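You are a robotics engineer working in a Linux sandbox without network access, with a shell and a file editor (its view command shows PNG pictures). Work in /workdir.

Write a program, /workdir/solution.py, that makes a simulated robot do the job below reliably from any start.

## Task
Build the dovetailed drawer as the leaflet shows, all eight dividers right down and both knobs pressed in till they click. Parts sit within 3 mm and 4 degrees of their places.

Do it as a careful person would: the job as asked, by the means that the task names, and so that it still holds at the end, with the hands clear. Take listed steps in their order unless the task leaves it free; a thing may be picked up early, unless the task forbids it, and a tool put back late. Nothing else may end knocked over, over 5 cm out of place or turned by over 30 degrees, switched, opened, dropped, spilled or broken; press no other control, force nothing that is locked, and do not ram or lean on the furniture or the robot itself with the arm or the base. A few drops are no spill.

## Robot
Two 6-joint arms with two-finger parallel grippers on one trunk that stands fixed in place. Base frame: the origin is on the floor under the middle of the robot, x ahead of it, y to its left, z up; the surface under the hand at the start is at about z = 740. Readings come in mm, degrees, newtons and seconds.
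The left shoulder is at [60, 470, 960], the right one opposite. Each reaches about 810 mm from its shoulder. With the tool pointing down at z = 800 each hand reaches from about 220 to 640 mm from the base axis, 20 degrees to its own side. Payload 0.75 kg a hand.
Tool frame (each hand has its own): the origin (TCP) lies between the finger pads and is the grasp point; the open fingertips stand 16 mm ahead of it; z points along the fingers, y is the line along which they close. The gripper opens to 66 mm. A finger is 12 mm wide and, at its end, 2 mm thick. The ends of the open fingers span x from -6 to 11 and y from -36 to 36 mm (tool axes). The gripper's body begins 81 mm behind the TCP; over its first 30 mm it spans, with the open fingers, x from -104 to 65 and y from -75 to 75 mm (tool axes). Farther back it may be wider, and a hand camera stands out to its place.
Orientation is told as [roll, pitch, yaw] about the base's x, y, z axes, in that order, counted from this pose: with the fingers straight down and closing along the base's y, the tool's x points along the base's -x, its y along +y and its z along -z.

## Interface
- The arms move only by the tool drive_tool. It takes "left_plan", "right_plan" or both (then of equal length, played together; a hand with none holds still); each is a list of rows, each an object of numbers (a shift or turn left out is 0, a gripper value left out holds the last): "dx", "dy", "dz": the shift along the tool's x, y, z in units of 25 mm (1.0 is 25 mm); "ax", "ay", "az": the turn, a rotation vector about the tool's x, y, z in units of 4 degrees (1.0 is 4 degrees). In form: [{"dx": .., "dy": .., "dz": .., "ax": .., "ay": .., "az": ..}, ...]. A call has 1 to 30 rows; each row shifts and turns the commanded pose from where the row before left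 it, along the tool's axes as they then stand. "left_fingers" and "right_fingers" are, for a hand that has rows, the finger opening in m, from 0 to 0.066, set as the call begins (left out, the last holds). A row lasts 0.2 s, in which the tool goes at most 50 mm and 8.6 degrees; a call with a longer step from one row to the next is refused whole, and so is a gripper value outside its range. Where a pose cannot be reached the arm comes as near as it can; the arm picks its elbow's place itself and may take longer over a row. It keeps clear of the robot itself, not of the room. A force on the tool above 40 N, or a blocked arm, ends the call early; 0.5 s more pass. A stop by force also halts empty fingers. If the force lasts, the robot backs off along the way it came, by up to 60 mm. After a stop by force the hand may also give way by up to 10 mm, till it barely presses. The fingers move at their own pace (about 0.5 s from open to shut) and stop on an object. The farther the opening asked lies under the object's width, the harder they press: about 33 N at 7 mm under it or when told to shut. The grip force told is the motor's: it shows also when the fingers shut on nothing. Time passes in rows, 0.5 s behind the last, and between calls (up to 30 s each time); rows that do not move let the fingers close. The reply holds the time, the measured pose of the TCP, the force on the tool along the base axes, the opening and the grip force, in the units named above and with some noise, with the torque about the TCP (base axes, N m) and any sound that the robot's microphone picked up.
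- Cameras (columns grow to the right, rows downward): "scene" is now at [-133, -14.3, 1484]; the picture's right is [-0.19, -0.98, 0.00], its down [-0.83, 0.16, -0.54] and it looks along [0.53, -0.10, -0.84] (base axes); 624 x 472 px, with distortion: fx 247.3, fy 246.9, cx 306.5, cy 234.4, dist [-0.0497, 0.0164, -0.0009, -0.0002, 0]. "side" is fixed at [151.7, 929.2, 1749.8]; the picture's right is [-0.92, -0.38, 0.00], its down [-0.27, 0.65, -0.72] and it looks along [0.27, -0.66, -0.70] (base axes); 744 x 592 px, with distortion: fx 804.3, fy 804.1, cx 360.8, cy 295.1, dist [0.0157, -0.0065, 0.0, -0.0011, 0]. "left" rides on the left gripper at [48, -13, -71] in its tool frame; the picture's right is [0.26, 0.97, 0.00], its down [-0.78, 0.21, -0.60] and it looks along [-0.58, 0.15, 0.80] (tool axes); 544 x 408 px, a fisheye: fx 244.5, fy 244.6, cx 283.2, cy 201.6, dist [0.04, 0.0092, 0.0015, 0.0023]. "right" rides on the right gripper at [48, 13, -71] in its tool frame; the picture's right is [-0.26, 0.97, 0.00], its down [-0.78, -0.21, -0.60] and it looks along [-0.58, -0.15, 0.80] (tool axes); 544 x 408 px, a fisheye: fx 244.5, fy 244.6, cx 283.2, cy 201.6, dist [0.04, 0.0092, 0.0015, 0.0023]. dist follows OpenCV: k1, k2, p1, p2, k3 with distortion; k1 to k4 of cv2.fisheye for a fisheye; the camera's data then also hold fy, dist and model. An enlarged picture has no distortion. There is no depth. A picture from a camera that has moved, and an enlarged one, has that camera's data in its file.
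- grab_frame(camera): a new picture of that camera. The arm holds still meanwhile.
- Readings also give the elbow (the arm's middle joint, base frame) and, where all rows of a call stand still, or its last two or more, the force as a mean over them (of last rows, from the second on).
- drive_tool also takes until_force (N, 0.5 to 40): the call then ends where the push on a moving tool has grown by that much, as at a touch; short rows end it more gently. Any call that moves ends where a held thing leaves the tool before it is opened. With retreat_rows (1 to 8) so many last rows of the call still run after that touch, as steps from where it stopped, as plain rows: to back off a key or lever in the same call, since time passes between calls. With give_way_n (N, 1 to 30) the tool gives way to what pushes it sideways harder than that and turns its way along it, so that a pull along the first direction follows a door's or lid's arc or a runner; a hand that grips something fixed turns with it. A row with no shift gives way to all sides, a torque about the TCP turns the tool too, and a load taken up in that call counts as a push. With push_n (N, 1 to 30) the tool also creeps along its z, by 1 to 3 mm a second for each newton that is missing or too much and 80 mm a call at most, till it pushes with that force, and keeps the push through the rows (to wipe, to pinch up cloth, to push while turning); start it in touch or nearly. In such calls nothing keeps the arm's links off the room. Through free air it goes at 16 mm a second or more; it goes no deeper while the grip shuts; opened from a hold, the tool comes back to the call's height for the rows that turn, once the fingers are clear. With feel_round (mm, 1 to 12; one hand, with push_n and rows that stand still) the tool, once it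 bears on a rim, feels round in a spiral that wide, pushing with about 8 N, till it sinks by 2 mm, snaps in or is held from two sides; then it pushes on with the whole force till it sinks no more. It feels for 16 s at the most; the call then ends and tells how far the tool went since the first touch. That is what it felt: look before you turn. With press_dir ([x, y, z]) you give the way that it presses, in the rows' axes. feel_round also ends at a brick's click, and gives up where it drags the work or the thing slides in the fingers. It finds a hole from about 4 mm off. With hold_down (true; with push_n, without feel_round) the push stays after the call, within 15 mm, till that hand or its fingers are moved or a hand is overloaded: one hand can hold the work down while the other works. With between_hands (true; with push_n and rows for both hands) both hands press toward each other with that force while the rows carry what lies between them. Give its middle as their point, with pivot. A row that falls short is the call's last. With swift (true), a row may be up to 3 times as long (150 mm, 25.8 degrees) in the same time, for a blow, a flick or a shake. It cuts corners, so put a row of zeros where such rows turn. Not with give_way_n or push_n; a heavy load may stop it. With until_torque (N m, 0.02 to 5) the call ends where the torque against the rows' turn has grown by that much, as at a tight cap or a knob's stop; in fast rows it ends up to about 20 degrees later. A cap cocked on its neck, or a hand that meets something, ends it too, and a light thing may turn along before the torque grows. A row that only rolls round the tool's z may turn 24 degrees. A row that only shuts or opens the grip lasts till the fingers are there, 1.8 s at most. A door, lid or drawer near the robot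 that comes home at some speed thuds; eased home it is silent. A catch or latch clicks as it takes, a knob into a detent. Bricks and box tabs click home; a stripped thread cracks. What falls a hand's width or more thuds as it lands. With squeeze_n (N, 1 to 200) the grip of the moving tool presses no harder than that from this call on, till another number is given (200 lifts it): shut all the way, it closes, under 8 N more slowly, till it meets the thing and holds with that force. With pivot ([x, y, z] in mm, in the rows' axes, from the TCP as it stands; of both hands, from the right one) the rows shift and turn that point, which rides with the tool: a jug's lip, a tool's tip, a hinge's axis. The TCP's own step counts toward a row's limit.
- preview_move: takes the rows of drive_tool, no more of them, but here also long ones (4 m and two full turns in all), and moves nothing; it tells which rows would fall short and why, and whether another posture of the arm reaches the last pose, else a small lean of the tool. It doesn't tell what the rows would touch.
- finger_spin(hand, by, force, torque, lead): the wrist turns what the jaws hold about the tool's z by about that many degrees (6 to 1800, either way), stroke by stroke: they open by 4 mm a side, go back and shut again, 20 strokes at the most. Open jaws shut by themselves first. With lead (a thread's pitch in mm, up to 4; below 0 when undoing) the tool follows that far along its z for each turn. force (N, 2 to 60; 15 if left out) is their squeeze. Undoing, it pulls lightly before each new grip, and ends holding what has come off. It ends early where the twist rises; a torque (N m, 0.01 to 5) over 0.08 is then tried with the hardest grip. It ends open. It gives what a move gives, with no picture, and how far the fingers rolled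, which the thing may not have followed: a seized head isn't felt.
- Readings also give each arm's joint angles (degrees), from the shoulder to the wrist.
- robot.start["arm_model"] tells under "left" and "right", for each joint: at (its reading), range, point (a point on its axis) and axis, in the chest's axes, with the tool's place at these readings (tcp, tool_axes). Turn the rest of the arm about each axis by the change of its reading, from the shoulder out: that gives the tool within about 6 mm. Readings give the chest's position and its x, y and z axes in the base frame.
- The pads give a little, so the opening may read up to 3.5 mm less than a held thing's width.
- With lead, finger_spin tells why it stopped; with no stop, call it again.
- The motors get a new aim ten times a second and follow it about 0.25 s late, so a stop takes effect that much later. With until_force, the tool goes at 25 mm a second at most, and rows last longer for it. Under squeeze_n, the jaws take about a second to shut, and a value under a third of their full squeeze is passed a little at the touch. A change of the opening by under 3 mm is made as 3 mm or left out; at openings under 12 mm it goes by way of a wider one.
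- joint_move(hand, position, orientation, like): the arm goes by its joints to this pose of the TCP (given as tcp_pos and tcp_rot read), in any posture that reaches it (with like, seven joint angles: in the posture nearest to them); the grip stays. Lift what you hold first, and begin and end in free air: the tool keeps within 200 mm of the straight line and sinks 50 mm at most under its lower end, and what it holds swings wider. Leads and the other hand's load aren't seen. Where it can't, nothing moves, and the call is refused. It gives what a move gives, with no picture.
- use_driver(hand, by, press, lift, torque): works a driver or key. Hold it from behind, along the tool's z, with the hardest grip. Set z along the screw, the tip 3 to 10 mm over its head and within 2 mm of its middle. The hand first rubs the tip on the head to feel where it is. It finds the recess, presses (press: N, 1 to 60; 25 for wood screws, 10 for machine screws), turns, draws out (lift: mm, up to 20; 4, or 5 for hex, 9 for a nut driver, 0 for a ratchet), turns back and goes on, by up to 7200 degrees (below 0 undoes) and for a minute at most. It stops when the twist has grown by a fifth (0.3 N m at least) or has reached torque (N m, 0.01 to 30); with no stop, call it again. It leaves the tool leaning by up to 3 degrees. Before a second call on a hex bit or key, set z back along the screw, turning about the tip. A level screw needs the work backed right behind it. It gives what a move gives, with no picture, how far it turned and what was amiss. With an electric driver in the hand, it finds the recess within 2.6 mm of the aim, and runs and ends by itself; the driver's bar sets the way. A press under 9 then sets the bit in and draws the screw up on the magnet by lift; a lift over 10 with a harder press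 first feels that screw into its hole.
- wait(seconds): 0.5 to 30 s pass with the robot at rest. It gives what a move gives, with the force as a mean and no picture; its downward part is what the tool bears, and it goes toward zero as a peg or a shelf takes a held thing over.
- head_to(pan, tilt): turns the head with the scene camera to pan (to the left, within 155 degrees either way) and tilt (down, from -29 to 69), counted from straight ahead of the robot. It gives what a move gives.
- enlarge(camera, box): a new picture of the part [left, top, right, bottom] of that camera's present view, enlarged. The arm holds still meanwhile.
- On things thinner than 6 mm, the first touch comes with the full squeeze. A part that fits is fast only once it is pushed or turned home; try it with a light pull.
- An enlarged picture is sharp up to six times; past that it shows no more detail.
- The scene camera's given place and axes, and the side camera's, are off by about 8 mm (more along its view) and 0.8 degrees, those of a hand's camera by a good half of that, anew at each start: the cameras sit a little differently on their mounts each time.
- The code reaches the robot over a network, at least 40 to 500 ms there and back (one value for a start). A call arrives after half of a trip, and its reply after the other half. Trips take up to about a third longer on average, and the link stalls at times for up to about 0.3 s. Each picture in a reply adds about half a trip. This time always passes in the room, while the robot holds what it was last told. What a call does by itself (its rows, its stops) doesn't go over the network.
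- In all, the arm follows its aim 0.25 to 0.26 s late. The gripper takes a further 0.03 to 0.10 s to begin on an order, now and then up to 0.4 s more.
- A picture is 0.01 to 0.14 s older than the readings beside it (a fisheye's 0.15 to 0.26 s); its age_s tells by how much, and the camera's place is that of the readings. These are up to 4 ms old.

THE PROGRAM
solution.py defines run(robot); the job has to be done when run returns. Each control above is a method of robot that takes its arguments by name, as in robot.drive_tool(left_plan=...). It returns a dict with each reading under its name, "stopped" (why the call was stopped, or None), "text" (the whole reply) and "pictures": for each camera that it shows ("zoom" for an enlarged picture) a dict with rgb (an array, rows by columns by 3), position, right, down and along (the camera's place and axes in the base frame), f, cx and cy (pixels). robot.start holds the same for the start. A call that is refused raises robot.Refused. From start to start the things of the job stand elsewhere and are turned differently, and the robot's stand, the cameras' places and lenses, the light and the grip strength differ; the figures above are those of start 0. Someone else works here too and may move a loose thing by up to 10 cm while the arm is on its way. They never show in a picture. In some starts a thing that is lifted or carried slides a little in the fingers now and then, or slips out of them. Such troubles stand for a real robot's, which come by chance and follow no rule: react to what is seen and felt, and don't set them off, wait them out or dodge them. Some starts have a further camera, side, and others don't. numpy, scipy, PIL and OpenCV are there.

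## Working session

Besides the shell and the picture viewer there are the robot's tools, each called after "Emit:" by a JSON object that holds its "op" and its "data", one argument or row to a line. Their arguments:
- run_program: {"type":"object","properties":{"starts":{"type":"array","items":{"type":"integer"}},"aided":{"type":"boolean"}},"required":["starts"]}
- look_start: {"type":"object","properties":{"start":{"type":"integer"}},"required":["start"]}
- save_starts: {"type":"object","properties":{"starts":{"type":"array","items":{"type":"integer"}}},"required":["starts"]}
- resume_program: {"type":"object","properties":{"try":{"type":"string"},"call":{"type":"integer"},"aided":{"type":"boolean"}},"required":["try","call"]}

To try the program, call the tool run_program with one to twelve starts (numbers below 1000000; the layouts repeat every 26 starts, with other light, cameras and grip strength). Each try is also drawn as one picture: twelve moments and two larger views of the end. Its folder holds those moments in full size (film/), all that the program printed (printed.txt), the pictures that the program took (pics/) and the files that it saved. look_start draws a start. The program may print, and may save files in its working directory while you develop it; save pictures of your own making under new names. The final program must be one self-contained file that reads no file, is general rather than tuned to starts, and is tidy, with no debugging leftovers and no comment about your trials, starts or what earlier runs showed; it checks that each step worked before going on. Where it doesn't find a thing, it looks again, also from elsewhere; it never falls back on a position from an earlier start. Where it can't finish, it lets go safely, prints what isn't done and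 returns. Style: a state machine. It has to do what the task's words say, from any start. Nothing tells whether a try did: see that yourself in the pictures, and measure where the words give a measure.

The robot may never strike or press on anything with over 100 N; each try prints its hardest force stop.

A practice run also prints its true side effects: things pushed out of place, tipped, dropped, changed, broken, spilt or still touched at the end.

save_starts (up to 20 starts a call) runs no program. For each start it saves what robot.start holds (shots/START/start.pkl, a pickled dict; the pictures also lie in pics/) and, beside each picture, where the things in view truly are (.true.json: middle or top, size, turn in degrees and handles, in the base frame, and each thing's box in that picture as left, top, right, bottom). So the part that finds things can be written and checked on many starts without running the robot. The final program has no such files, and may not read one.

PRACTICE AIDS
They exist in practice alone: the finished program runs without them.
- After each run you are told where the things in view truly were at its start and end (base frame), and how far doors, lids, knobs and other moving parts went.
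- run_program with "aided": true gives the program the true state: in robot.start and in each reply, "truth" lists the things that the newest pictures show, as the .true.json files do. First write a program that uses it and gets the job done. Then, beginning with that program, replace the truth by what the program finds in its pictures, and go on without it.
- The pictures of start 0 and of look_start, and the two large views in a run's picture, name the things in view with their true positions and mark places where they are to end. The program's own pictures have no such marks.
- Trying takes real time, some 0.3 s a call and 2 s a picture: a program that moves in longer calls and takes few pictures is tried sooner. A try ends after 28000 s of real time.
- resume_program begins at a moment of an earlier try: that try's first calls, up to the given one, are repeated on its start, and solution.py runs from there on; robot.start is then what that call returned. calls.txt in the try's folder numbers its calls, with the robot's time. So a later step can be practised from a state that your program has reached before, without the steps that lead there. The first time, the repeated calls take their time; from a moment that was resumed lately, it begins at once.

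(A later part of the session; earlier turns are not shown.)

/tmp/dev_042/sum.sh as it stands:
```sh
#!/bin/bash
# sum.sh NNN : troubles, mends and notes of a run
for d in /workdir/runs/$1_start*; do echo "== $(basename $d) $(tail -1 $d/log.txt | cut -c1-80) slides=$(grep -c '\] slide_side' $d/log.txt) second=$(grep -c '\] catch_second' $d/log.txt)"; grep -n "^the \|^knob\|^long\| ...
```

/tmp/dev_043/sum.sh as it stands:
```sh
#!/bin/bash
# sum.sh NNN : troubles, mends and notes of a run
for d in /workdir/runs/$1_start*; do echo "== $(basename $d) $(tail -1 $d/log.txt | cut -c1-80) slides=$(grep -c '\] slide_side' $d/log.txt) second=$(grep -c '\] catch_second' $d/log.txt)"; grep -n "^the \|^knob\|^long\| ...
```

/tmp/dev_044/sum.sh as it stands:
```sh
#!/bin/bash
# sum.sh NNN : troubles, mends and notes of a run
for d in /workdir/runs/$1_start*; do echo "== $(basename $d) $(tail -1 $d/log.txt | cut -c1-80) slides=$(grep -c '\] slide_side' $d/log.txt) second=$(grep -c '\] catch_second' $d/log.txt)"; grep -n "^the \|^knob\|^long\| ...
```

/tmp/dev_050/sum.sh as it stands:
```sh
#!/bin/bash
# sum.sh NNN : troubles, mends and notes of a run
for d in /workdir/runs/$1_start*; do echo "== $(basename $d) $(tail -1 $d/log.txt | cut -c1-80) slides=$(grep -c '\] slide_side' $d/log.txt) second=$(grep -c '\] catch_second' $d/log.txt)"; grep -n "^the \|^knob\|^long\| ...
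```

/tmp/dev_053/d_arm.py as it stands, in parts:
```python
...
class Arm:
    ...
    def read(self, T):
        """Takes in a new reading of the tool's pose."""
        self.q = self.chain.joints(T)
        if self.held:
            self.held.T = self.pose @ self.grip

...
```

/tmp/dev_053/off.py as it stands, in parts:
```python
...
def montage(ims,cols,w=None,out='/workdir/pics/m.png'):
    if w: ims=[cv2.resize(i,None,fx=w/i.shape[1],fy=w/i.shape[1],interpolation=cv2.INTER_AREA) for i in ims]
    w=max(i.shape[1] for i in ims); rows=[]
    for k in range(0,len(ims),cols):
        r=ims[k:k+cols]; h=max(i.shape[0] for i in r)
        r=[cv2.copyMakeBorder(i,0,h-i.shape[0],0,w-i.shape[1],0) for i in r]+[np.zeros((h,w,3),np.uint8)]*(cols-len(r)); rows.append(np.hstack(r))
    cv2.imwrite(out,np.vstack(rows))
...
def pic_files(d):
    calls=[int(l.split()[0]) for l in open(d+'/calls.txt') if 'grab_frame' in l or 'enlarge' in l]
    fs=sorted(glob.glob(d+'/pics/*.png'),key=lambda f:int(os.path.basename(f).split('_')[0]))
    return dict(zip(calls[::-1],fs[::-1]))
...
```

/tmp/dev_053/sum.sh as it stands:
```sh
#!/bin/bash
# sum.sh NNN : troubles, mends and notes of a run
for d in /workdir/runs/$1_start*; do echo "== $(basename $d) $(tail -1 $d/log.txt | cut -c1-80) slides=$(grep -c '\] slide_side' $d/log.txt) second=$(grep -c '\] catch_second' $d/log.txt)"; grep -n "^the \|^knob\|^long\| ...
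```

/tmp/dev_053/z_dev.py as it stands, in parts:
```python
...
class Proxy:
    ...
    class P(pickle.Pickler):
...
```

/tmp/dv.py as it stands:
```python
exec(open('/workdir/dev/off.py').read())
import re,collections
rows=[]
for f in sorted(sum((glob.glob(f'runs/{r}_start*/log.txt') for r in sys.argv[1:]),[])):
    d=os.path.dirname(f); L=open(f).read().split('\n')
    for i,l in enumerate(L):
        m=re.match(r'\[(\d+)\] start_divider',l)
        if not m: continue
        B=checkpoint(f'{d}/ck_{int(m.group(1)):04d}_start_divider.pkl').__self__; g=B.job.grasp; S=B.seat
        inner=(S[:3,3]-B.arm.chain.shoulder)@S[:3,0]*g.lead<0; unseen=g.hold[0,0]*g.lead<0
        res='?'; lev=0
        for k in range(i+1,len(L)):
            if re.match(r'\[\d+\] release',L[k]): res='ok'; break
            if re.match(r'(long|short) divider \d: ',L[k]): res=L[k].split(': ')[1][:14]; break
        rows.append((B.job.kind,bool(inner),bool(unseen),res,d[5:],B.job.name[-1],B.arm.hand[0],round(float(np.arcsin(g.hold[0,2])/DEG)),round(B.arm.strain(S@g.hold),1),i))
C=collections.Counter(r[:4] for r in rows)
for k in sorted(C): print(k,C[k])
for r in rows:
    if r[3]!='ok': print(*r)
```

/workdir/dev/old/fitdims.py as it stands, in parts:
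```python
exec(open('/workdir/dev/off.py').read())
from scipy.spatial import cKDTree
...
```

Emit:
{"op": "run_program", "data": {
  "starts": [129,130,131,132,133,134,135,136,137,138,139,140]
}}

```text
start 129: the program ran to its end; ended at 1277 s after 660 calls; force stops 0; side effects: none; picture: runs/053_start129/film.png
truly, at the start (base frame, mm): oak drawer bottom middle [464.0, 20.0, 745.0], turned -18.0 degrees; dovetailed side middle [520.0, 255.0, 768.0], turned -90.0 degrees; dovetailed side middle [573.0, -154.0, 768.0], turned 93.0 degrees; ash back board middle [482.0, 213.0, 768.0], turned -2.0 degrees; walnut face board middle [578.0, -405.0, 768.0], turned -168.0 degrees; long divider middle [434.0, 368.0, 767.0], turned 3.0 degrees; long divider middle [435.0, 333.0, 767.0], turned 3.0 degrees; long divider middle [437.0, 298.0, 767.0], turned 3.0 degrees; short divider middle [370.0, -167.0, 767.0], turned 9.0 degrees; short divider middle [375.0, -202.0, 767.0], turned 9.0 degrees; short divider middle [381.0, -237.0, 767.0], turned 9.0 degrees; short divider middle [386.0, -271.0, 767.0], turned 9.0 degrees; short divider middle [392.0, -306.0, 767.0], turned 9.0 degrees; turned knob middle [539.0, -223.0, 760.0], turned -76.0 degrees; turned knob middle [554.0, -281.0, 760.0], turned -76.0 degrees; wide grooved holder middle [381.0, -237.0, 749.0], turned -81.0 degrees
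truly, at the end (base frame, mm): oak drawer bottom middle [380.0, 24.0, 745.0], turned -11.0 degrees; dovetailed side middle [261.0, 46.0, 768.0], turned -11.0 degrees; dovetailed side middle [499.0, 1.0, 768.0], turned 169.0 degrees; ash back board middle [395.0, 106.0, 768.0], turned 169.0 degrees; walnut face board middle [365.0, -59.0, 768.0], turned -11.0 degrees; long divider middle [373.0, -15.0, 770.0], turned 169.0 degrees; long divider middle [387.0, 62.0, 770.0], turned 169.0 degrees; long divider middle [380.0, 24.0, 770.0], turned 169.0 degrees; short divider middle [303.0, 38.0, 770.0], turned 79.0 degrees; short divider middle [342.0, 31.0, 770.0], turned 79.0 degrees; short divider middle [380.0, 24.0, 770.0], turned 79.0 degrees; short divider middle [419.0, 16.0, 770.0], turned 79.0 degrees; short divider middle [457.0, 9.0, 770.0], turned 79.0 degrees; turned knob middle [304.0, -64.0, 768.0], turned -11.0 degrees; turned knob middle [420.0, -86.0, 768.0], turned -11.0 degrees; narrow grooved holder middle [435.0, 333.0, 749.0], turned -87.0 degrees
END real 2166 left 0 []

start 130: the program ran to its end; ended at 1395 s after 716 calls; force stops 0; side effects: none; picture: runs/053_start130/film.png
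truly, at the start (base frame, mm): oak drawer bottom middle [594.0, -27.0, 745.0], turned -17.0 degrees; dovetailed side middle [572.0, 128.0, 768.0], turned -108.0 degrees; dovetailed side middle [576.0, -176.0, 768.0], turned 85.0 degrees; ash back board middle [518.0, 373.0, 768.0], turned -25.0 degrees; walnut face board middle [606.0, -478.0, 768.0], turned -169.0 degrees; long divider middle [526.0, 263.0, 767.0], turned 0.0 degrees; long divider middle [526.0, 228.0, 767.0], turned 0.0 degrees; long divider middle [525.0, 193.0, 767.0], turned 0.0 degrees; short divider middle [563.0, -266.0, 767.0], turned -2.0 degrees; short divider middle [562.0, -301.0, 767.0], turned -2.0 degrees; short divider middle [561.0, -336.0, 767.0], turned -2.0 degrees; short divider middle [560.0, -371.0, 767.0], turned -2.0 degrees; short divider middle [559.0, -406.0, 767.0], turned -2.0 degrees; turned knob middle [714.0, -283.0, 760.0], turned -72.0 degrees; turned knob middle [732.0, -340.0, 760.0], turned -72.0 degrees; narrow grooved holder middle [526.0, 228.0, 749.0], turned -90.0 degrees
truly, at the end (base frame, mm): oak drawer bottom middle [389.0, 29.0, 745.0], turned 3.0 degrees; dovetailed side middle [509.0, 37.0, 768.0], turned -176.0 degrees; dovetailed side middle [268.0, 22.0, 768.0], turned 4.0 degrees; ash back board middle [383.0, 114.0, 768.0], turned -177.0 degrees; walnut face board middle [394.0, -55.0, 768.0], turned 4.0 degrees; long divider middle [391.0, -10.0, 770.0], turned -177.0 degrees; long divider middle [388.0, 29.0, 770.0], turned -177.0 degrees; long divider middle [386.0, 68.0, 770.0], turned -177.0 degrees; short divider middle [310.0, 24.0, 770.0], turned 94.0 degrees; short divider middle [349.0, 26.0, 770.0], turned 94.0 degrees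; short divider middle [388.0, 29.0, 770.0], turned 94.0 degrees; short divider middle [428.0, 31.0, 770.0], turned 94.0 degrees; short divider middle [467.0, 34.0, 770.0], turned 94.0 degrees; turned knob middle [454.0, -68.0, 768.0], turned 4.0 degrees; turned knob middle [336.0, -75.0, 768.0], turned 4.0 degrees; wide grooved holder middle [561.0, -337.0, 749.0], turned -92.0 degrees
END real 2394 left 0 [('the back', 1)]

start 131: the program ran to its end; ended at 1362 s after 740 calls; force stops 0; side effects: none; picture: runs/053_start131/film.png
truly, at the start (base frame, mm): oak drawer bottom middle [398.0, -32.0, 745.0], turned 52.0 degrees; dovetailed side middle [460.0, 146.0, 768.0], turned -95.0 degrees; dovetailed side middle [543.0, -220.0, 768.0], turned 90.0 degrees; ash back board middle [581.0, 349.0, 768.0], turned -174.0 degrees; walnut face board middle [472.0, -500.0, 768.0], turned -164.0 degrees; long divider middle [478.0, 278.0, 767.0], turned 6.0 degrees; long divider middle [482.0, 243.0, 767.0], turned 6.0 degrees; long divider middle [486.0, 208.0, 767.0], turned 6.0 degrees; short divider middle [483.0, -272.0, 767.0], turned -5.0 degrees; short divider middle [481.0, -307.0, 767.0], turned -5.0 degrees; short divider middle [478.0, -341.0, 767.0], turned -5.0 degrees; short divider middle [475.0, -376.0, 767.0], turned -5.0 degrees; short divider middle [472.0, -411.0, 767.0], turned -5.0 degrees; turned knob middle [623.0, -334.0, 760.0], turned -88.0 degrees; turned knob middle [625.0, -394.0, 760.0], turned -88.0 degrees; wide grooved holder middle [478.0, -341.0, 749.0], turned -95.0 degrees
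truly, at the end (base frame, mm): oak drawer bottom middle [385.0, 17.0, 745.0], turned 5.0 degrees; dovetailed side middle [506.0, 28.0, 768.0], turned -175.0 degrees; dovetailed side middle [264.0, 6.0, 768.0], turned 5.0 degrees; ash back board middle [377.0, 100.0, 768.0], turned -175.0 degrees; walnut face board middle [393.0, -67.0, 768.0], turned 5.0 degrees; long divider middle [381.0, 56.0, 770.0], turned 5.0 degrees; long divider middle [385.0, 17.0, 770.0], turned 5.0 degrees; long divider middle [388.0, -21.0, 770.0], turned 5.0 degrees; short divider middle [306.0, 10.0, 770.0], turned 95.0 degrees; short divider middle [346.0, 14.0, 770.0], turned 95.0 degrees; short divider middle [463.0, 24.0, 770.0], turned 95.0 degrees; short divider middle [385.0, 17.0, 770.0], turned 95.0 degrees; short divider middle [424.0, 21.0, 770.0], turned 95.0 degrees; turned knob middle [453.0, -78.0, 768.0], turned 5.0 degrees; turned knob middle [336.0, -89.0, 768.0], turned 5.0 degrees; wide grooved holder middle [477.0, -343.0, 749.0], turned -95.0 degrees
END real 2477 left 0 [('long divider 1', 1)]

start 132: the program ran to its end; ended at 1326 s after 643 calls; force stops 0; side effects: none; picture: runs/053_start132/film.png
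truly, at the start (base frame, mm): oak drawer bottom middle [516.0, -18.0, 745.0], turned -25.0 degrees; dovetailed side middle [486.0, 144.0, 768.0], turned -85.0 degrees; dovetailed side middle [556.0, -177.0, 768.0], turned 102.0 degrees; ash back board middle [538.0, 375.0, 768.0], turned -2.0 degrees; walnut face board middle [524.0, -502.0, 768.0], turned 172.0 degrees; long divider middle [447.0, 300.0, 767.0], turned -8.0 degrees; long divider middle [442.0, 265.0, 767.0], turned -8.0 degrees; long divider middle [437.0, 230.0, 767.0], turned -8.0 degrees; short divider middle [485.0, -269.0, 767.0], turned 12.0 degrees; short divider middle [492.0, -303.0, 767.0], turned 12.0 degrees; short divider middle [499.0, -338.0, 767.0], turned 12.0 degrees; short divider middle [506.0, -372.0, 767.0], turned 12.0 degrees; short divider middle [513.0, -406.0, 767.0], turned 12.0 degrees; turned knob middle [770.0, -309.0, 760.0], turned -88.0 degrees; turned knob middle [772.0, -369.0, 760.0], turned -88.0 degrees; narrow grooved holder middle [442.0, 265.0, 749.0], turned -98.0 degrees
truly, at the end (base frame, mm): oak drawer bottom middle [387.0, -12.0, 745.0], turned -11.0 degrees; dovetailed side middle [268.0, 12.0, 768.0], turned -11.0 degrees; dovetailed side middle [506.0, -36.0, 768.0], turned 169.0 degrees; ash back board middle [403.0, 70.0, 768.0], turned 169.0 degrees; walnut face board middle [371.0, -95.0, 768.0], turned -11.0 degrees; long divider middle [387.0, -11.0, 770.0], turned 169.0 degrees; long divider middle [394.0, 27.0, 770.0], turned 169.0 degrees; long divider middle [379.0, -50.0, 770.0], turned -11.0 degrees; short divider middle [464.0, -27.0, 770.0], turned 79.0 degrees; short divider middle [349.0, -4.0, 770.0], turned 79.0 degrees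; short divider middle [310.0, 4.0, 770.0], turned 79.0 degrees; short divider middle [387.0, -12.0, 770.0], turned 79.0 degrees; short divider middle [426.0, -19.0, 770.0], turned 79.0 degrees; turned knob middle [309.0, -100.0, 768.0], turned -11.0 degrees; turned knob middle [425.0, -123.0, 768.0], turned -11.0 degrees; wide grooved holder middle [499.0, -338.0, 749.0], turned -78.0 degrees
END real 2264 left 0 []

start 133: the program ran to its end; ended at 1283 s after 714 calls; force stops 0; side effects: none; picture: runs/053_start133/film.png
truly, at the start (base frame, mm): oak drawer bottom middle [451.0, 14.0, 745.0], turned 51.0 degrees; dovetailed side middle [591.0, 219.0, 768.0], turned -86.0 degrees; dovetailed side middle [472.0, -167.0, 768.0], turned 93.0 degrees; ash back board middle [581.0, 496.0, 768.0], turned 128.0 degrees; walnut face board middle [500.0, -448.0, 768.0], turned -174.0 degrees; long divider middle [585.0, 339.0, 767.0], turned 2.0 degrees; long divider middle [586.0, 305.0, 767.0], turned 2.0 degrees; long divider middle [588.0, 270.0, 767.0], turned 2.0 degrees; short divider middle [447.0, -229.0, 767.0], turned 2.0 degrees; short divider middle [448.0, -264.0, 767.0], turned 2.0 degrees; short divider middle [449.0, -299.0, 767.0], turned 2.0 degrees; short divider middle [450.0, -334.0, 767.0], turned 2.0 degrees; short divider middle [451.0, -369.0, 767.0], turned 2.0 degrees; turned knob middle [581.0, -278.0, 760.0], turned -91.0 degrees; turned knob middle [580.0, -338.0, 760.0], turned -91.0 degrees; wide grooved holder middle [449.0, -299.0, 749.0], turned -88.0 degrees
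truly, at the end (base frame, mm): oak drawer bottom middle [387.0, 21.0, 745.0], turned 6.0 degrees; dovetailed side middle [507.0, 34.0, 768.0], turned -174.0 degrees; dovetailed side middle [266.0, 8.0, 768.0], turned 6.0 degrees; ash back board middle [377.0, 105.0, 768.0], turned -174.0 degrees; walnut face board middle [395.0, -63.0, 768.0], turned 6.0 degrees; long divider middle [382.0, 60.0, 770.0], turned -174.0 degrees; long divider middle [386.0, 22.0, 770.0], turned 6.0 degrees; long divider middle [390.0, -17.0, 770.0], turned 6.0 degrees; short divider middle [465.0, 30.0, 770.0], turned -84.0 degrees; short divider middle [386.0, 21.0, 770.0], turned 96.0 degrees; short divider middle [426.0, 25.0, 770.0], turned 96.0 degrees; short divider middle [308.0, 14.0, 770.0], turned 96.0 degrees; short divider middle [347.0, 17.0, 770.0], turned 96.0 degrees; turned knob middle [456.0, -73.0, 768.0], turned 6.0 degrees; turned knob middle [338.0, -86.0, 768.0], turned 6.0 degrees; wide grooved holder middle [449.0, -300.0, 749.0], turned -88.0 degrees
END real 2267 left 0 []

start 134: the program ran to its end; ended at 1220 s after 662 calls; force stops 0; side effects: none; picture: runs/053_start134/film.png
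truly, at the start (base frame, mm): oak drawer bottom middle [408.0, -9.0, 745.0], turned 180.0 degrees; dovetailed side middle [427.0, 128.0, 768.0], turned -89.0 degrees; dovetailed side middle [403.0, -183.0, 768.0], turned 92.0 degrees; ash back board middle [605.0, 465.0, 768.0], turned -49.0 degrees; walnut face board middle [639.0, -476.0, 768.0], turned -168.0 degrees; long divider middle [555.0, 281.0, 767.0], turned -8.0 degrees; long divider middle [550.0, 247.0, 767.0], turned -8.0 degrees; long divider middle [545.0, 212.0, 767.0], turned -8.0 degrees; short divider middle [456.0, -262.0, 767.0], turned -1.0 degrees; short divider middle [455.0, -297.0, 767.0], turned -1.0 degrees; short divider middle [454.0, -332.0, 767.0], turned -1.0 degrees; short divider middle [453.0, -367.0, 767.0], turned -1.0 degrees; short divider middle [452.0, -402.0, 767.0], turned -1.0 degrees; turned knob middle [592.0, -275.0, 760.0], turned -75.0 degrees; turned knob middle [608.0, -333.0, 760.0], turned -75.0 degrees; narrow grooved holder middle [550.0, 247.0, 749.0], turned -98.0 degrees
truly, at the end (base frame, mm): oak drawer bottom middle [392.0, -11.0, 745.0], turned 179.0 degrees; dovetailed side middle [271.0, -9.0, 768.0], turned -1.0 degrees; dovetailed side middle [513.0, -14.0, 768.0], turned 179.0 degrees; ash back board middle [394.0, 73.0, 768.0], turned 179.0 degrees; walnut face board middle [391.0, -96.0, 768.0], turned -1.0 degrees; long divider middle [393.0, 27.0, 770.0], turned 179.0 degrees; long divider middle [392.0, -11.0, 770.0], turned -1.0 degrees; long divider middle [392.0, -50.0, 770.0], turned -1.0 degrees; short divider middle [314.0, -10.0, 770.0], turned 89.0 degrees; short divider middle [353.0, -10.0, 770.0], turned 89.0 degrees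; short divider middle [431.0, -12.0, 770.0], turned 89.0 degrees; short divider middle [471.0, -13.0, 770.0], turned 89.0 degrees; short divider middle [392.0, -11.0, 770.0], turned 89.0 degrees; turned knob middle [449.0, -114.0, 768.0], turned -1.0 degrees; turned knob middle [331.0, -112.0, 768.0], turned -1.0 degrees; wide grooved holder middle [454.0, -331.0, 749.0], turned -91.0 degrees
END real 2097 left 0 []

start 135: the program ran to its end; ended at 1693 s after 765 calls; force stops 0; side effects: none; picture: runs/053_start135/film.png
truly, at the start (base frame, mm): oak drawer bottom middle [477.0, -13.0, 745.0], turned 100.0 degrees; dovetailed side middle [471.0, 149.0, 768.0], turned -93.0 degrees; dovetailed side middle [563.0, -174.0, 768.0], turned 85.0 degrees; ash back board middle [601.0, 362.0, 768.0], turned 6.0 degrees; walnut face board middle [537.0, -479.0, 768.0], turned -177.0 degrees; long divider middle [487.0, 296.0, 767.0], turned 4.0 degrees; long divider middle [489.0, 262.0, 767.0], turned 4.0 degrees; long divider middle [491.0, 227.0, 767.0], turned 4.0 degrees; short divider middle [367.0, -265.0, 767.0], turned 8.0 degrees; short divider middle [372.0, -299.0, 767.0], turned 8.0 degrees; short divider middle [376.0, -334.0, 767.0], turned 8.0 degrees; short divider middle [381.0, -369.0, 767.0], turned 8.0 degrees; short divider middle [386.0, -403.0, 767.0], turned 8.0 degrees; turned knob middle [520.0, -246.0, 760.0], turned -84.0 degrees; turned knob middle [526.0, -306.0, 760.0], turned -84.0 degrees; wide grooved holder middle [376.0, -334.0, 749.0], turned -82.0 degrees
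truly, at the end (base frame, mm): oak drawer bottom middle [364.0, 49.0, 745.0], turned 169.0 degrees; dovetailed side middle [483.0, 27.0, 768.0], turned 169.0 degrees; dovetailed side middle [244.0, 72.0, 768.0], turned -11.0 degrees; ash back board middle [379.0, 131.0, 768.0], turned 169.0 degrees; walnut face board middle [348.0, -34.0, 769.0], turned -11.0 degrees; long divider middle [356.0, 11.0, 770.0], turned -11.0 degrees; long divider middle [371.0, 87.0, 770.0], turned 169.0 degrees; long divider middle [363.0, 49.0, 770.0], turned 169.0 degrees; short divider middle [441.0, 35.0, 770.0], turned 79.0 degrees; short divider middle [402.0, 42.0, 770.0], turned 79.0 degrees; short divider middle [364.0, 49.0, 770.0], turned 79.0 degrees; short divider middle [349.0, -172.0, 770.0], turned 65.0 degrees; short divider middle [325.0, 56.0, 770.0], turned 79.0 degrees; turned knob middle [403.0, -61.0, 769.0], turned -11.0 degrees; turned knob middle [287.0, -39.0, 770.0], turned -11.0 degrees; narrow grooved holder middle [489.0, 262.0, 749.0], turned -87.0 degrees
END real 2834 left 1 [('short divider 4', 2), ('short divider 5', 13)]

start 136: the program ran to its end; ended at 1595 s after 741 calls; force stops 0; side effects: none; picture: runs/053_start136/film.png
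truly, at the start (base frame, mm): oak drawer bottom middle [409.0, 55.0, 745.0], turned 50.0 degrees; dovetailed side middle [484.0, 240.0, 768.0], turned -94.0 degrees; dovetailed side middle [516.0, -124.0, 768.0], turned 93.0 degrees; ash back board middle [694.0, 521.0, 768.0], turned 7.0 degrees; walnut face board middle [637.0, -390.0, 768.0], turned 166.0 degrees; long divider middle [486.0, 416.0, 767.0], turned -6.0 degrees; long divider middle [482.0, 381.0, 767.0], turned -6.0 degrees; long divider middle [478.0, 346.0, 767.0], turned -6.0 degrees; short divider middle [492.0, -169.0, 767.0], turned -3.0 degrees; short divider middle [490.0, -204.0, 767.0], turned -3.0 degrees; short divider middle [488.0, -239.0, 767.0], turned -3.0 degrees; short divider middle [486.0, -274.0, 767.0], turned -3.0 degrees; short divider middle [484.0, -309.0, 767.0], turned -3.0 degrees; turned knob middle [716.0, -212.0, 760.0], turned -51.0 degrees; turned knob middle [753.0, -259.0, 760.0], turned -51.0 degrees; narrow grooved holder middle [482.0, 381.0, 749.0], turned -96.0 degrees
truly, at the end (base frame, mm): oak drawer bottom middle [383.0, 35.0, 745.0], turned 9.0 degrees; dovetailed side middle [503.0, 53.0, 768.0], turned -171.0 degrees; dovetailed side middle [263.0, 17.0, 768.0], turned 9.0 degrees; ash back board middle [371.0, 118.0, 768.0], turned -171.0 degrees; walnut face board middle [396.0, -49.0, 768.0], turned 9.0 degrees; long divider middle [389.0, -4.0, 770.0], turned -171.0 degrees; long divider middle [377.0, 73.0, 770.0], turned -171.0 degrees; long divider middle [383.0, 35.0, 770.0], turned -171.0 degrees; short divider middle [461.0, 47.0, 770.0], turned 99.0 degrees; short divider middle [344.0, 29.0, 770.0], turned -81.0 degrees; short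 divider middle [383.0, 35.0, 770.0], turned 99.0 degrees; short divider middle [422.0, 41.0, 770.0], turned 99.0 degrees; short divider middle [306.0, 23.0, 770.0], turned 99.0 degrees; turned knob middle [457.0, -56.0, 768.0], turned 9.0 degrees; turned knob middle [340.0, -74.0, 768.0], turned 9.0 degrees; narrow grooved holder middle [482.0, 381.0, 749.0], turned -96.0 degrees
END real 2750 left 0 [('the far side', 1), ('long divider 3', 2)]

start 137: the program ran to its end; ended at 1456 s after 685 calls; force stops 0; side effects: none; picture: runs/053_start137/film.png
truly, at the start (base frame, mm): oak drawer bottom middle [426.0, 22.0, 745.0], turned -173.0 degrees; dovetailed side middle [543.0, 252.0, 768.0], turned -105.0 degrees; dovetailed side middle [616.0, -137.0, 768.0], turned 86.0 degrees; ash back board middle [459.0, 514.0, 768.0], turned -141.0 degrees; walnut face board middle [603.0, -401.0, 768.0], turned 170.0 degrees; long divider middle [497.0, 384.0, 767.0], turned 1.0 degrees; long divider middle [498.0, 349.0, 767.0], turned 1.0 degrees; long divider middle [499.0, 314.0, 767.0], turned 1.0 degrees; short divider middle [420.0, -174.0, 767.0], turned 1.0 degrees; short divider middle [421.0, -209.0, 767.0], turned 1.0 degrees; short divider middle [422.0, -244.0, 767.0], turned 1.0 degrees; short divider middle [422.0, -279.0, 767.0], turned 1.0 degrees; short divider middle [423.0, -314.0, 767.0], turned 1.0 degrees; turned knob middle [560.0, -239.0, 760.0], turned -97.0 degrees; turned knob middle [552.0, -299.0, 760.0], turned -97.0 degrees; wide grooved holder middle [422.0, -244.0, 749.0], turned -89.0 degrees
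truly, at the end (base frame, mm): oak drawer bottom middle [382.0, 15.0, 745.0], turned -178.0 degrees; dovetailed side middle [261.0, 11.0, 768.0], turned 2.0 degrees; dovetailed side middle [504.0, 19.0, 768.0], turned -178.0 degrees; ash back board middle [380.0, 99.0, 768.0], turned -178.0 degrees; walnut face board middle [386.0, -70.0, 768.0], turned 2.0 degrees; long divider middle [384.0, -24.0, 770.0], turned -178.0 degrees; long divider middle [382.0, 54.0, 770.0], turned -178.0 degrees; long divider middle [383.0, 15.0, 770.0], turned -178.0 degrees; short divider middle [461.0, 18.0, 770.0], turned -88.0 degrees; short divider middle [422.0, 16.0, 770.0], turned -88.0 degrees; short divider middle [383.0, 15.0, 770.0], turned -88.0 degrees; short divider middle [343.0, 14.0, 770.0], turned -88.0 degrees; short divider middle [304.0, 12.0, 770.0], turned 92.0 degrees; turned knob middle [327.0, -88.0, 768.0], turned 2.0 degrees; turned knob middle [445.0, -84.0, 768.0], turned 2.0 degrees; narrow grooved holder middle [498.0, 350.0, 749.0], turned -89.0 degrees
END real 2376 left 0 []

start 138: the program ran to its end; ended at 1515 s after 732 calls; force stops 0; side effects: none; picture: runs/053_start138/film.png
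truly, at the start (base frame, mm): oak drawer bottom middle [523.0, -77.0, 745.0], turned 132.0 degrees; dovetailed side middle [509.0, 109.0, 768.0], turned -89.0 degrees; dovetailed side middle [576.0, -258.0, 768.0], turned 90.0 degrees; ash back board middle [596.0, 302.0, 768.0], turned 7.0 degrees; walnut face board middle [563.0, -541.0, 768.0], turned 176.0 degrees; long divider middle [464.0, 225.0, 767.0], turned -2.0 degrees; long divider middle [462.0, 190.0, 767.0], turned -2.0 degrees; long divider middle [461.0, 155.0, 767.0], turned -2.0 degrees; short divider middle [465.0, -323.0, 767.0], turned -1.0 degrees; short divider middle [465.0, -358.0, 767.0], turned -1.0 degrees; short divider middle [464.0, -393.0, 767.0], turned -1.0 degrees; short divider middle [463.0, -428.0, 767.0], turned -1.0 degrees; short divider middle [463.0, -463.0, 767.0], turned -1.0 degrees; turned knob middle [599.0, -391.0, 760.0], turned -95.0 degrees; turned knob middle [593.0, -451.0, 760.0], turned -95.0 degrees; wide grooved holder middle [464.0, -393.0, 749.0], turned -91.0 degrees
truly, at the end (base frame, mm): oak drawer bottom middle [392.0, -20.0, 745.0], turned -179.0 degrees; dovetailed side middle [271.0, -21.0, 768.0], turned 1.0 degrees; dovetailed side middle [514.0, -19.0, 768.0], turned -179.0 degrees; ash back board middle [391.0, 64.0, 768.0], turned -180.0 degrees; walnut face board middle [394.0, -104.0, 768.0], turned 1.0 degrees; long divider middle [393.0, -59.0, 770.0], turned 1.0 degrees; long divider middle [392.0, -20.0, 770.0], turned -179.0 degrees; long divider middle [391.0, 19.0, 770.0], turned -179.0 degrees; short divider middle [471.0, -19.0, 770.0], turned 91.0 degrees; short divider middle [432.0, -20.0, 770.0], turned 91.0 degrees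; short divider middle [392.0, -20.0, 770.0], turned 91.0 degrees; short divider middle [353.0, -20.0, 770.0], turned 91.0 degrees; short divider middle [313.0, -21.0, 770.0], turned 91.0 degrees; turned knob middle [453.0, -120.0, 768.0], turned 1.0 degrees; turned knob middle [335.0, -122.0, 768.0], turned 1.0 degrees; wide grooved holder middle [464.0, -394.0, 749.0], turned -91.0 degrees
END real 2597 left 0 []

start 139: the program ran to its end; ended at 1455 s after 719 calls; force stops 0; side effects: none; picture: runs/053_start139/film.png
truly, at the start (base frame, mm): oak drawer bottom middle [464.0, 120.0, 745.0], turned 4.0 degrees; dovetailed side middle [675.0, 236.0, 768.0], turned -92.0 degrees; dovetailed side middle [576.0, -61.0, 768.0], turned 117.0 degrees; ash back board middle [608.0, 461.0, 768.0], turned 5.0 degrees; walnut face board middle [514.0, -389.0, 768.0], turned -177.0 degrees; long divider middle [477.0, 382.0, 767.0], turned -6.0 degrees; long divider middle [473.0, 347.0, 767.0], turned -6.0 degrees; long divider middle [470.0, 312.0, 767.0], turned -6.0 degrees; short divider middle [520.0, -160.0, 767.0], turned -1.0 degrees; short divider middle [520.0, -195.0, 767.0], turned -1.0 degrees; short divider middle [519.0, -230.0, 767.0], turned -1.0 degrees; short divider middle [518.0, -265.0, 767.0], turned -1.0 degrees; short divider middle [517.0, -300.0, 767.0], turned -1.0 degrees; turned knob middle [690.0, -257.0, 760.0], turned -86.0 degrees; turned knob middle [694.0, -316.0, 760.0], turned -86.0 degrees; narrow grooved holder middle [473.0, 347.0, 749.0], turned -96.0 degrees
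truly, at the end (base frame, mm): oak drawer bottom middle [375.0, 17.0, 745.0], turned 3.0 degrees; dovetailed side middle [254.0, 11.0, 768.0], turned 2.0 degrees; dovetailed side middle [496.0, 23.0, 768.0], turned -177.0 degrees; ash back board middle [371.0, 101.0, 768.0], turned -177.0 degrees; walnut face board middle [379.0, -68.0, 768.0], turned 3.0 degrees; long divider middle [377.0, -22.0, 770.0], turned -177.0 degrees; long divider middle [375.0, 17.0, 770.0], turned -177.0 degrees; long divider middle [373.0, 56.0, 770.0], turned -177.0 degrees; short divider middle [296.0, 13.0, 770.0], turned 92.0 degrees; short divider middle [336.0, 15.0, 770.0], turned 92.0 degrees; short divider middle [375.0, 17.0, 770.0], turned 92.0 degrees; short divider middle [415.0, 19.0, 770.0], turned 92.0 degrees; short divider middle [454.0, 21.0, 770.0], turned 92.0 degrees; turned knob middle [321.0, -87.0, 768.0], turned 3.0 degrees; turned knob middle [438.0, -81.0, 768.0], turned 3.0 degrees; narrow grooved holder middle [473.0, 347.0, 749.0], turned -96.0 degrees
END real 2367 left 0 [('long divider 3', 1)]

start 140: the program ran to its end; ended at 1268 s after 660 calls; force stops 0; side effects: none; picture: runs/053_start140/film.png
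truly, at the start (base frame, mm): oak drawer bottom middle [415.0, -70.0, 745.0], turned -162.0 degrees; dovetailed side middle [509.0, 95.0, 768.0], turned -98.0 degrees; dovetailed side middle [606.0, -285.0, 768.0], turned 92.0 degrees; ash back board middle [396.0, 429.0, 768.0], turned 166.0 degrees; walnut face board middle [561.0, -553.0, 768.0], turned 175.0 degrees; long divider middle [428.0, 255.0, 767.0], turned -11.0 degrees; long divider middle [422.0, 221.0, 767.0], turned -11.0 degrees; long divider middle [416.0, 186.0, 767.0], turned -11.0 degrees; short divider middle [439.0, -324.0, 767.0], turned -7.0 degrees; short divider middle [435.0, -359.0, 767.0], turned -7.0 degrees; short divider middle [430.0, -394.0, 767.0], turned -7.0 degrees; short divider middle [426.0, -428.0, 767.0], turned -7.0 degrees; short divider middle [422.0, -463.0, 767.0], turned -7.0 degrees; turned knob middle [724.0, -384.0, 760.0], turned -126.0 degrees; turned knob middle [689.0, -432.0, 760.0], turned -126.0 degrees; narrow grooved holder middle [422.0, 221.0, 749.0], turned -101.0 degrees
truly, at the end (base frame, mm): oak drawer bottom middle [388.0, -29.0, 745.0], turned -175.0 degrees; dovetailed side middle [509.0, -19.0, 768.0], turned -175.0 degrees; dovetailed side middle [267.0, -40.0, 768.0], turned 5.0 degrees; ash back board middle [380.0, 54.0, 768.0], turned -175.0 degrees; walnut face board middle [396.0, -114.0, 768.0], turned 5.0 degrees; long divider middle [388.0, -29.0, 770.0], turned -175.0 degrees; long divider middle [384.0, 10.0, 770.0], turned -175.0 degrees; long divider middle [392.0, -68.0, 770.0], turned 5.0 degrees; short divider middle [309.0, -35.0, 770.0], turned 95.0 degrees; short divider middle [466.0, -22.0, 770.0], turned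 95.0 degrees; short divider middle [349.0, -32.0, 770.0], turned 95.0 degrees; short divider middle [388.0, -29.0, 770.0], turned 95.0 degrees; short divider middle [427.0, -26.0, 770.0], turned 95.0 degrees; turned knob middle [339.0, -136.0, 768.0], turned 5.0 degrees; turned knob middle [456.0, -125.0, 768.0], turned 5.0 degrees; wide grooved holder middle [430.0, -394.0, 749.0], turned -97.0 degrees
END real 2208 left 0 []
```

```bash
cd /workdir; grep -v "^  move" runs/053_start135/log.txt | awk '/choose short divider 4/{f=1} f' | cut -c1-210 | head -130
```

```text
[557] choose short divider 4 t=1085 real=1825
[557] reach short divider 4 t=1085 real=1834
  grasp right tilt -5 at 20 open 24/28 cost 0.1 drop 0 top True inner True unseen False
  look 559 corr [-0.4 -0.0  0.5 -0.1  0.2  0.0] sup 0.69 0.79 part 0.60/316 pl 0.59 foc 0.70  3s
[561] take short divider 4 t=1098 real=1848
  look 562 corr [-0.0  0.1 -0.0 -0.1 -0.1  0.0] sup 0.71 part 0.57/157 pl 0.57 foc 0.60  2s
  look 566 FAILED the short is not where it should be
short divider 4: the short is not where it should be
[567] recover short divider 4 t=1108 real=1862
[569] bring short divider 4 t=1111 real=1865
   STOP 570 stopped in row 17 (right hand): the held thing left the tool; the commanded pose is now the measured one
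   NOTE 570 stopped in row 17 (right hand) the held thing left the tool; the commanded pose is now the measured one
short divider 4: the right arm was stopped: stopped in row 17 (right hand): the held thing left the tool; the commanded pose is now the measured one
[570] recover short divider 4 t=1116 real=1881
[572] survey short divider 4 t=1118 real=1886
[576] choose short divider 4 t=1124 real=1905
[576] search short divider 4 t=1124 real=1905
   fallen short 0.74 [ 406.4 -155.4  763.5] [-114.2   -0.1   17.7]
  look 579 corr [ 0.6 -0.3  0.3  0.4 -0.0  0.1] sup 0.40 part 0.00/0 pl 0.60 foc 0.60  2s
   fallen short 0.62 [ 403.8 -154.6  767.0] [-113.8    0.4   17.8]
[580] choose short divider 4 t=1142 real=1941
[580] reach short divider 4 t=1142 real=1945
  grasp right tilt -5 at 20 open 28/20 cost 1.2 drop 0 top True inner True unseen False
  look 582 corr [ 0.2 -0.5 -0.2 -0.1 -0.1 -0.0] sup 0.52 0.60 part 0.72/231 pl 0.63 foc 0.63  5s
[584] take short divider 4 t=1157 real=1963
  look 585 corr [ 0.1  0.3  0.1 -0.0 -0.1  0.0] sup 0.48 part 0.69/171 pl 0.66 foc 0.60  2s
  look 589 corr [-0.1  0.0 -0.2 -0.1 -0.0 -0.1] sup 0.57 part 0.77/133 pl 0.57 foc 0.60 grip [ 1.2 -0.1 -0.2 -0.1 -0.3  0.1]  off [193.2 119.6  68.8  11.6  -0.2 -13.9] 2s
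[590] bring short divider 4 t=1168 real=1984
  look 591 corr [-0.3  0.7 -0.2  0.1  0.0 -0.1] sup 0.74 0.76 part 0.76/261 pl 0.59 foc 0.73 grip [-0.2  0.1  0.1  0.1  0.9 -0.0]  off [-0.1  0.2 68.2  0.2 -1.1 -0.1] 4s
     ends [  0.4   0.2  24.8   0.4   0.4  21.7]
[593] start_divider short divider 4 t=1173 real=1994
  look 594 corr [ 0.0  0.3 -0.3 -0.0  0.0 -0.0] sup 0.70 0.78 part 0.75/256 pl 0.63 foc 0.69 grip [ 0.1  0.0 -0.1  0.1  0.1 -0.0]  off [-12.3  -0.2  61.9  -0.0   7.0   0.0] 5s
     ends [-13.8  -0.1   7.5 -15.0  -0.3  26.4]
  look 601 corr [ 0.1 -0.0  0.2  0.0  0.1  0.1] sup 0.74 0.80 part 0.74/240 pl 0.63 foc 0.75 grip [ 0.2 -0.0  0.4  0.0 -0.6  0.1]  off [  0.3   0.5  48.5   0.4   7.7   0.2] 5s
     ends [ 0.6  0.8 -7.0 -0.8  0.3 13.9]
[603] level_divider short divider 4 t=1188 real=2033
  look 610 corr [-0.1  0.3  0.0 -0.1 -0.1 -0.1] sup 0.73 0.78 part 0.77/237 pl 0.63 foc 0.70 grip [-0.2  0.0 -0.3  0.1  0.3  0.1]  off [  0.4   0.2  34.3   0.5   0.0   0.0] 6s
     ends [  0.4   0.2 -10.8   0.4   0.0 -10.7]
[612] lower_divider short divider 4 t=1209 real=2087
  look 615 corr [-0.1 -0.3 -0.2 -0.0 -0.0 -0.1] sup 0.71 0.78 part 0.83/172 pl 0.55 foc 0.67 grip [ 1.4 -0.0 -0.2 -0.0  0.4 -0.0]  off [ 2.3  0.1  0.1  0.1 -0.1  0.0] 7s
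     ends [  2.2   0.1 -44.8   2.2   0.0 -45.0]
[617] release short divider 4 t=1216 real=2110
[619] check short divider 4 t=1222 real=2120
  look 619 corr [ 0.1 -0.3 -0.3  0.1  0.0  0.0] sup 0.67 0.78 part 0.84/266 pl 0.66 foc 0.70  5s
checked short divider 4 [ 0.8  0.0  0.1 -0.1 -0.1  0.0] [-0.1  0.3]  -> None
[621] choose short divider 5 t=1222 real=2126
[621] reach short divider 5 t=1222 real=2127
  grasp right tilt -5 at 20 open 28/20 cost 0.1 drop 0 top True inner True unseen False
  look 623 FAILED the short_holder is not where it should be
short divider 5: the short_holder is not where it should be
[625] recover short divider 5 t=1232 real=2138
[627] survey short divider 5 t=1234 real=2140
[631] choose short divider 5 t=1238 real=2164
[631] reach short divider 5 t=1238 real=2168
  grasp right tilt -5 at 20 open 28/20 cost 0.1 drop 0 top True inner True unseen False
  look 633 FAILED the short_holder is not where it should be
short divider 5: the short_holder is not where it should be
[635] recover short divider 5 t=1254 real=2179
[637] survey short divider 5 t=1258 real=2182
[641] choose short divider 5 t=1261 real=2199
[641] search short divider 5 t=1261 real=2199
   fallen short 0.53 [ 326.3 -190.5  757.9] [155.8  -0.3  -1.8]
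  look 644 FAILED the short_holder is not where it should be
short divider 5: the short_holder is not where it should be
[645] recover short divider 5 t=1280 real=2227
[647] survey short divider 5 t=1283 real=2230
[651] choose short divider 5 t=1288 real=2247
[651] search short divider 5 t=1288 real=2247
   fallen short 0.58 [ 352.0 -170.7  770.5] [-120.1   -8.6   34.1]
  look 654 FAILED the short_holder is not where it should be
short divider 5: the short_holder is not where it should be
[655] recover short divider 5 t=1308 real=2276
[657] survey short divider 5 t=1311 real=2279
[661] choose short divider 5 t=1317 real=2300
[661] search short divider 5 t=1317 real=2300
   fallen short 0.68 [ 334.9 -143.4  755.6] [-114.3   -0.0   32.5]
  look 664 FAILED the short_holder is not where it should be
short divider 5: the short_holder is not where it should be
[665] recover short divider 5 t=1337 real=2324
[667] survey short divider 5 t=1340 real=2326
[671] choose short divider 5 t=1345 real=2342
[671] search short divider 5 t=1345 real=2342
   fallen short 0.61 [ 335.0 -143.2  755.4] [-114.2    0.4 -147.7]
  look 674 corr [ 0.1 -0.5 -0.0  0.4 -0.2 -0.0] sup 0.40 part 0.00/0 pl 0.60 foc 0.60  2s
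   fallen short 0.58 [ 350.2 -171.3  771.0] [-117.5   -4.8   30.9]
[675] choose short divider 5 t=1366 real=2375
[675] reach short divider 5 t=1366 real=2381
  grasp right tilt -5 at 20 open 28/24 cost 2.4 drop 0 top True inner True unseen False
  look 677 corr [ 0.3 -0.1  1.0 -0.3 -0.2 -0.1] sup 0.43 0.59 part 0.60/135 pl 0.57 foc 0.57  3s
[679] take short divider 5 t=1384 real=2397
  look 680 FAILED the short_holder is not where it should be
short divider 5: the short_holder is not where it should be
[681] recover short divider 5 t=1387 real=2401
[684] survey short divider 5 t=1392 real=2406
[688] choose short divider 5 t=1397 real=2424
[688] search short divider 5 t=1397 real=2424
   fallen short 0.67 [ 354.1 -171.8  767.2] [-120.2   -8.9   34.9]
  look 691 FAILED the short_holder is not where it should be
short divider 5: the short_holder is not where it should be
[692] recover short divider 5 t=1419 real=2447
[694] survey short divider 5 t=1422 real=2449
[698] choose short divider 5 t=1427 real=2464
[698] search short divider 5 t=1427 real=2464
   fallen short 0.65 [ 354.0 -172.3  767.3] [-120.4   -8.8   34.9]
  look 701 FAILED the short_holder is not where it should be
short divider 5: the short_holder is not where it should be
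[702] recover short divider 5 t=1449 real=2491
[704] survey short divider 5 t=1452 real=2493
[708] choose short divider 5 t=1456 real=2510
[708] search short divider 5 t=1456 real=2510
   fallen short 0.44 [ 245.7 -119.0  756.6] [-116.2   -3.5   29.6]
  look 710 corr [ 0.2  0.3  0.3  0.2 -0.0  0.1] sup 0.57 part 0.00/0 pl 0.60 foc 0.60  2s
   fallen short 0.45 [ 682.9 -125.4  752.7] [-92.0   0.4  60.0]
short divider 5: the fallen short is not to be seen
[711] recover short divider 5 t=1479 real=2548
[713] survey short divider 5 t=1494 real=2558
[717] choose short divider 5 t=1499 real=2572
[717] search short divider 5 t=1499 real=2572
   fallen short 0.44 [ 685.3   95.0  761.9] [ -99.3   -6.4 -132.7]
  look 719 corr [ 0.2  0.2  0.2 -0.1 -0.1  0.0] sup 0.70 part 0.00/0 pl 0.60 foc 0.60  2s
   fallen short 0.34 [ 341.8 -167.8  777.1] [-114.4   10.2  178.2]
short divider 5: the fallen short is not to be seen
[720] recover short divider 5 t=1522 real=2608
[722] survey short divider 5 t=1538 real=2619
[726] choose short divider 5 t=1543 real=2638
[726] search short divider 5 t=1543 real=2638
   fallen short 0.51 [ 686.4   99.6  761.6] [-102.3   -8.1   46.4]
  look 729 corr [ 0.1 -0.4  0.2 -0.1  0.0  0.0] sup 0.68 part 0.00/0 pl 0.60 foc 0.60  2s
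   fallen short 0.61 [ 695.2   99.7  754.0] [-91.1   1.4  47.9]
[730] choose short divider 5 t=1567 real=2671
```

```bash
cd /workdir; dev/sum.sh 053 150 6 | grep -v FAILED | head -60;  python /tmp/dv.py 053 | tail -15
```

```text
== 053_start129 END real 2166 slides=0 second=0
== 053_start130 END real 2394 slides=1 second=1
130:the back: the left arm was stopped: stopped in row 10 (left hand): the held thing left the tool; the commanded pose is now the measured one
729:checked long divider 2 [-1.0 -0.4  1.6 -0.0 -0.2 -0.0] [ 1.2  2.1]  -> press_down
== 053_start131 END real 2477 slides=0 second=0
311:long divider 1: one end stands on the rim
== 053_start132 END real 2264 slides=0 second=0
== 053_start133 END real 2267 slides=0 second=1
== 053_start134 END real 2097 slides=0 second=0
== 053_start135 END real 2834 slides=0 second=0
569:short divider 4: the short is not where it should be
576:short divider 4: the right arm was stopped: stopped in row 17 (right hand): the held thing left the tool; the commanded pose is now the measured o
639:short divider 5: the short_holder is not where it should be
== 053_start136 END real 2750 slides=0 second=0
25:the far side: the bottom is not where it should be
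410:long divider 3: one end stands on the rim
448:long divider 3: one end stands on the rim
== 053_start137 END real 2376 slides=1 second=0
== 053_start138 END real 2597 slides=1 second=0
== 053_start139 END real 2367 slides=1 second=0
416:long divider 3: one end stands on the rim
== 053_start140 END real 2208 slides=0 second=0
('long', False, False, 'ok') 31
('long', False, False, 'one end stands') 4
('long', True, False, 'ok') 5
('short', True, False, 'ok') 59
long False False one end stands 053_start131 1 l 25 1.5 280
long False False one end stands 053_start136 3 l -5 0.0 379
long False False one end stands 053_start136 3 l -8 0.0 416
long False False one end stands 053_start139 3 l -11 0.0 385
```

```bash
cd /workdir; awk '/\[557\] reach/{f=1} /\[572\] survey/{exit} f' runs/053_start135/log.txt | cut -c1-200; cat > /tmp/pf.py <<'E'
exec(open('/workdir/dev/off.py').read())
d=sys.argv[1]; P=pic_files(d); ns=[int(a) for a in sys.argv[4:]]
ims=[]
for n in ns:
    k=min(k for k in P if k>=n); im=cv2.imread(P[k]); cv2.putText(im,str(k),(5,20),0,.7,(0,255,0),2); ims.append(im)
montage(ims,int(sys.argv[2]),int(sys.argv[3]))
E
python /tmp/pf.py runs/053_start135 3 600 560 561 563 567 575 577 580 624 625
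```

```text
[557] reach short divider 4 t=1085 real=1834
  grasp right tilt -5 at 20 open 24/28 cost 0.1 drop 0 top True inner True unseen False
  move 558 r 21 miss [ 1.1  0.3  1.0 -0.4 -0.2  0.1] F [ 8.0  3.0 -3.0] w 24.2 
  look 559 corr [-0.4 -0.0  0.5 -0.1  0.2  0.0] sup 0.69 0.79 part 0.60/316 pl 0.59 foc 0.70  3s
[561] take short divider 4 t=1098 real=1848
  move 562 r 3 miss [ 1.2 -0.2  0.7  0.1 -0.3  0.0] F [ 2.0  2.0  5.0] w 24.2 
  look 562 corr [-0.0  0.1 -0.0 -0.1 -0.1  0.0] sup 0.71 part 0.57/157 pl 0.57 foc 0.60  2s
  move 564 r 8 miss [-0.2 -0.8 -0.1 -0.0  0.0 -0.3] F [ 0.0 -1.0  3.0] w 24.2 
  move 566 r 8 miss [-0.0 -0.2  0.1  0.2 -0.1  0.1] F [-2.0  0.0 -7.0] w 5.3  off [-370.5  -23.0   69.3   -0.0   -0.1   95.0]
  look 566 FAILED the short is not where it should be
short divider 4: the short is not where it should be
[567] recover short divider 4 t=1108 real=1862
  move 568 r 1 miss [ 0.2 -0.4  0.5  0.0 -0.1  0.0] F [ 8.0  3.0 -3.0] w 5.0  off [-370.5  -23.5   69.9   -0.1    0.0   95.0]
[569] bring short divider 4 t=1111 real=1865
   STOP 570 stopped in row 17 (right hand): the held thing left the tool; the commanded pose is now the measured one
   NOTE 570 stopped in row 17 (right hand) the held thing left the tool; the commanded pose is now the measured one
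  move 570 r 22 miss [  2.1 -36.2  -0.6   0.4  -0.3  -9.5] F [ 5.0  8.0  2.0] w 0.0  off [36.3  3.1 68.5  0.3  0.4 -9.5]
short divider 4: the right arm was stopped: stopped in row 17 (right hand): the held thing left the tool; the commanded pose is now the measured one
[570] recover short divider 4 t=1116 real=1881
  move 571 r 1 miss [ 0.3  1.7  3.1  0.2  0.2 -0.1] F [-6.0 -8.0 -2.0] w 0.0 
```

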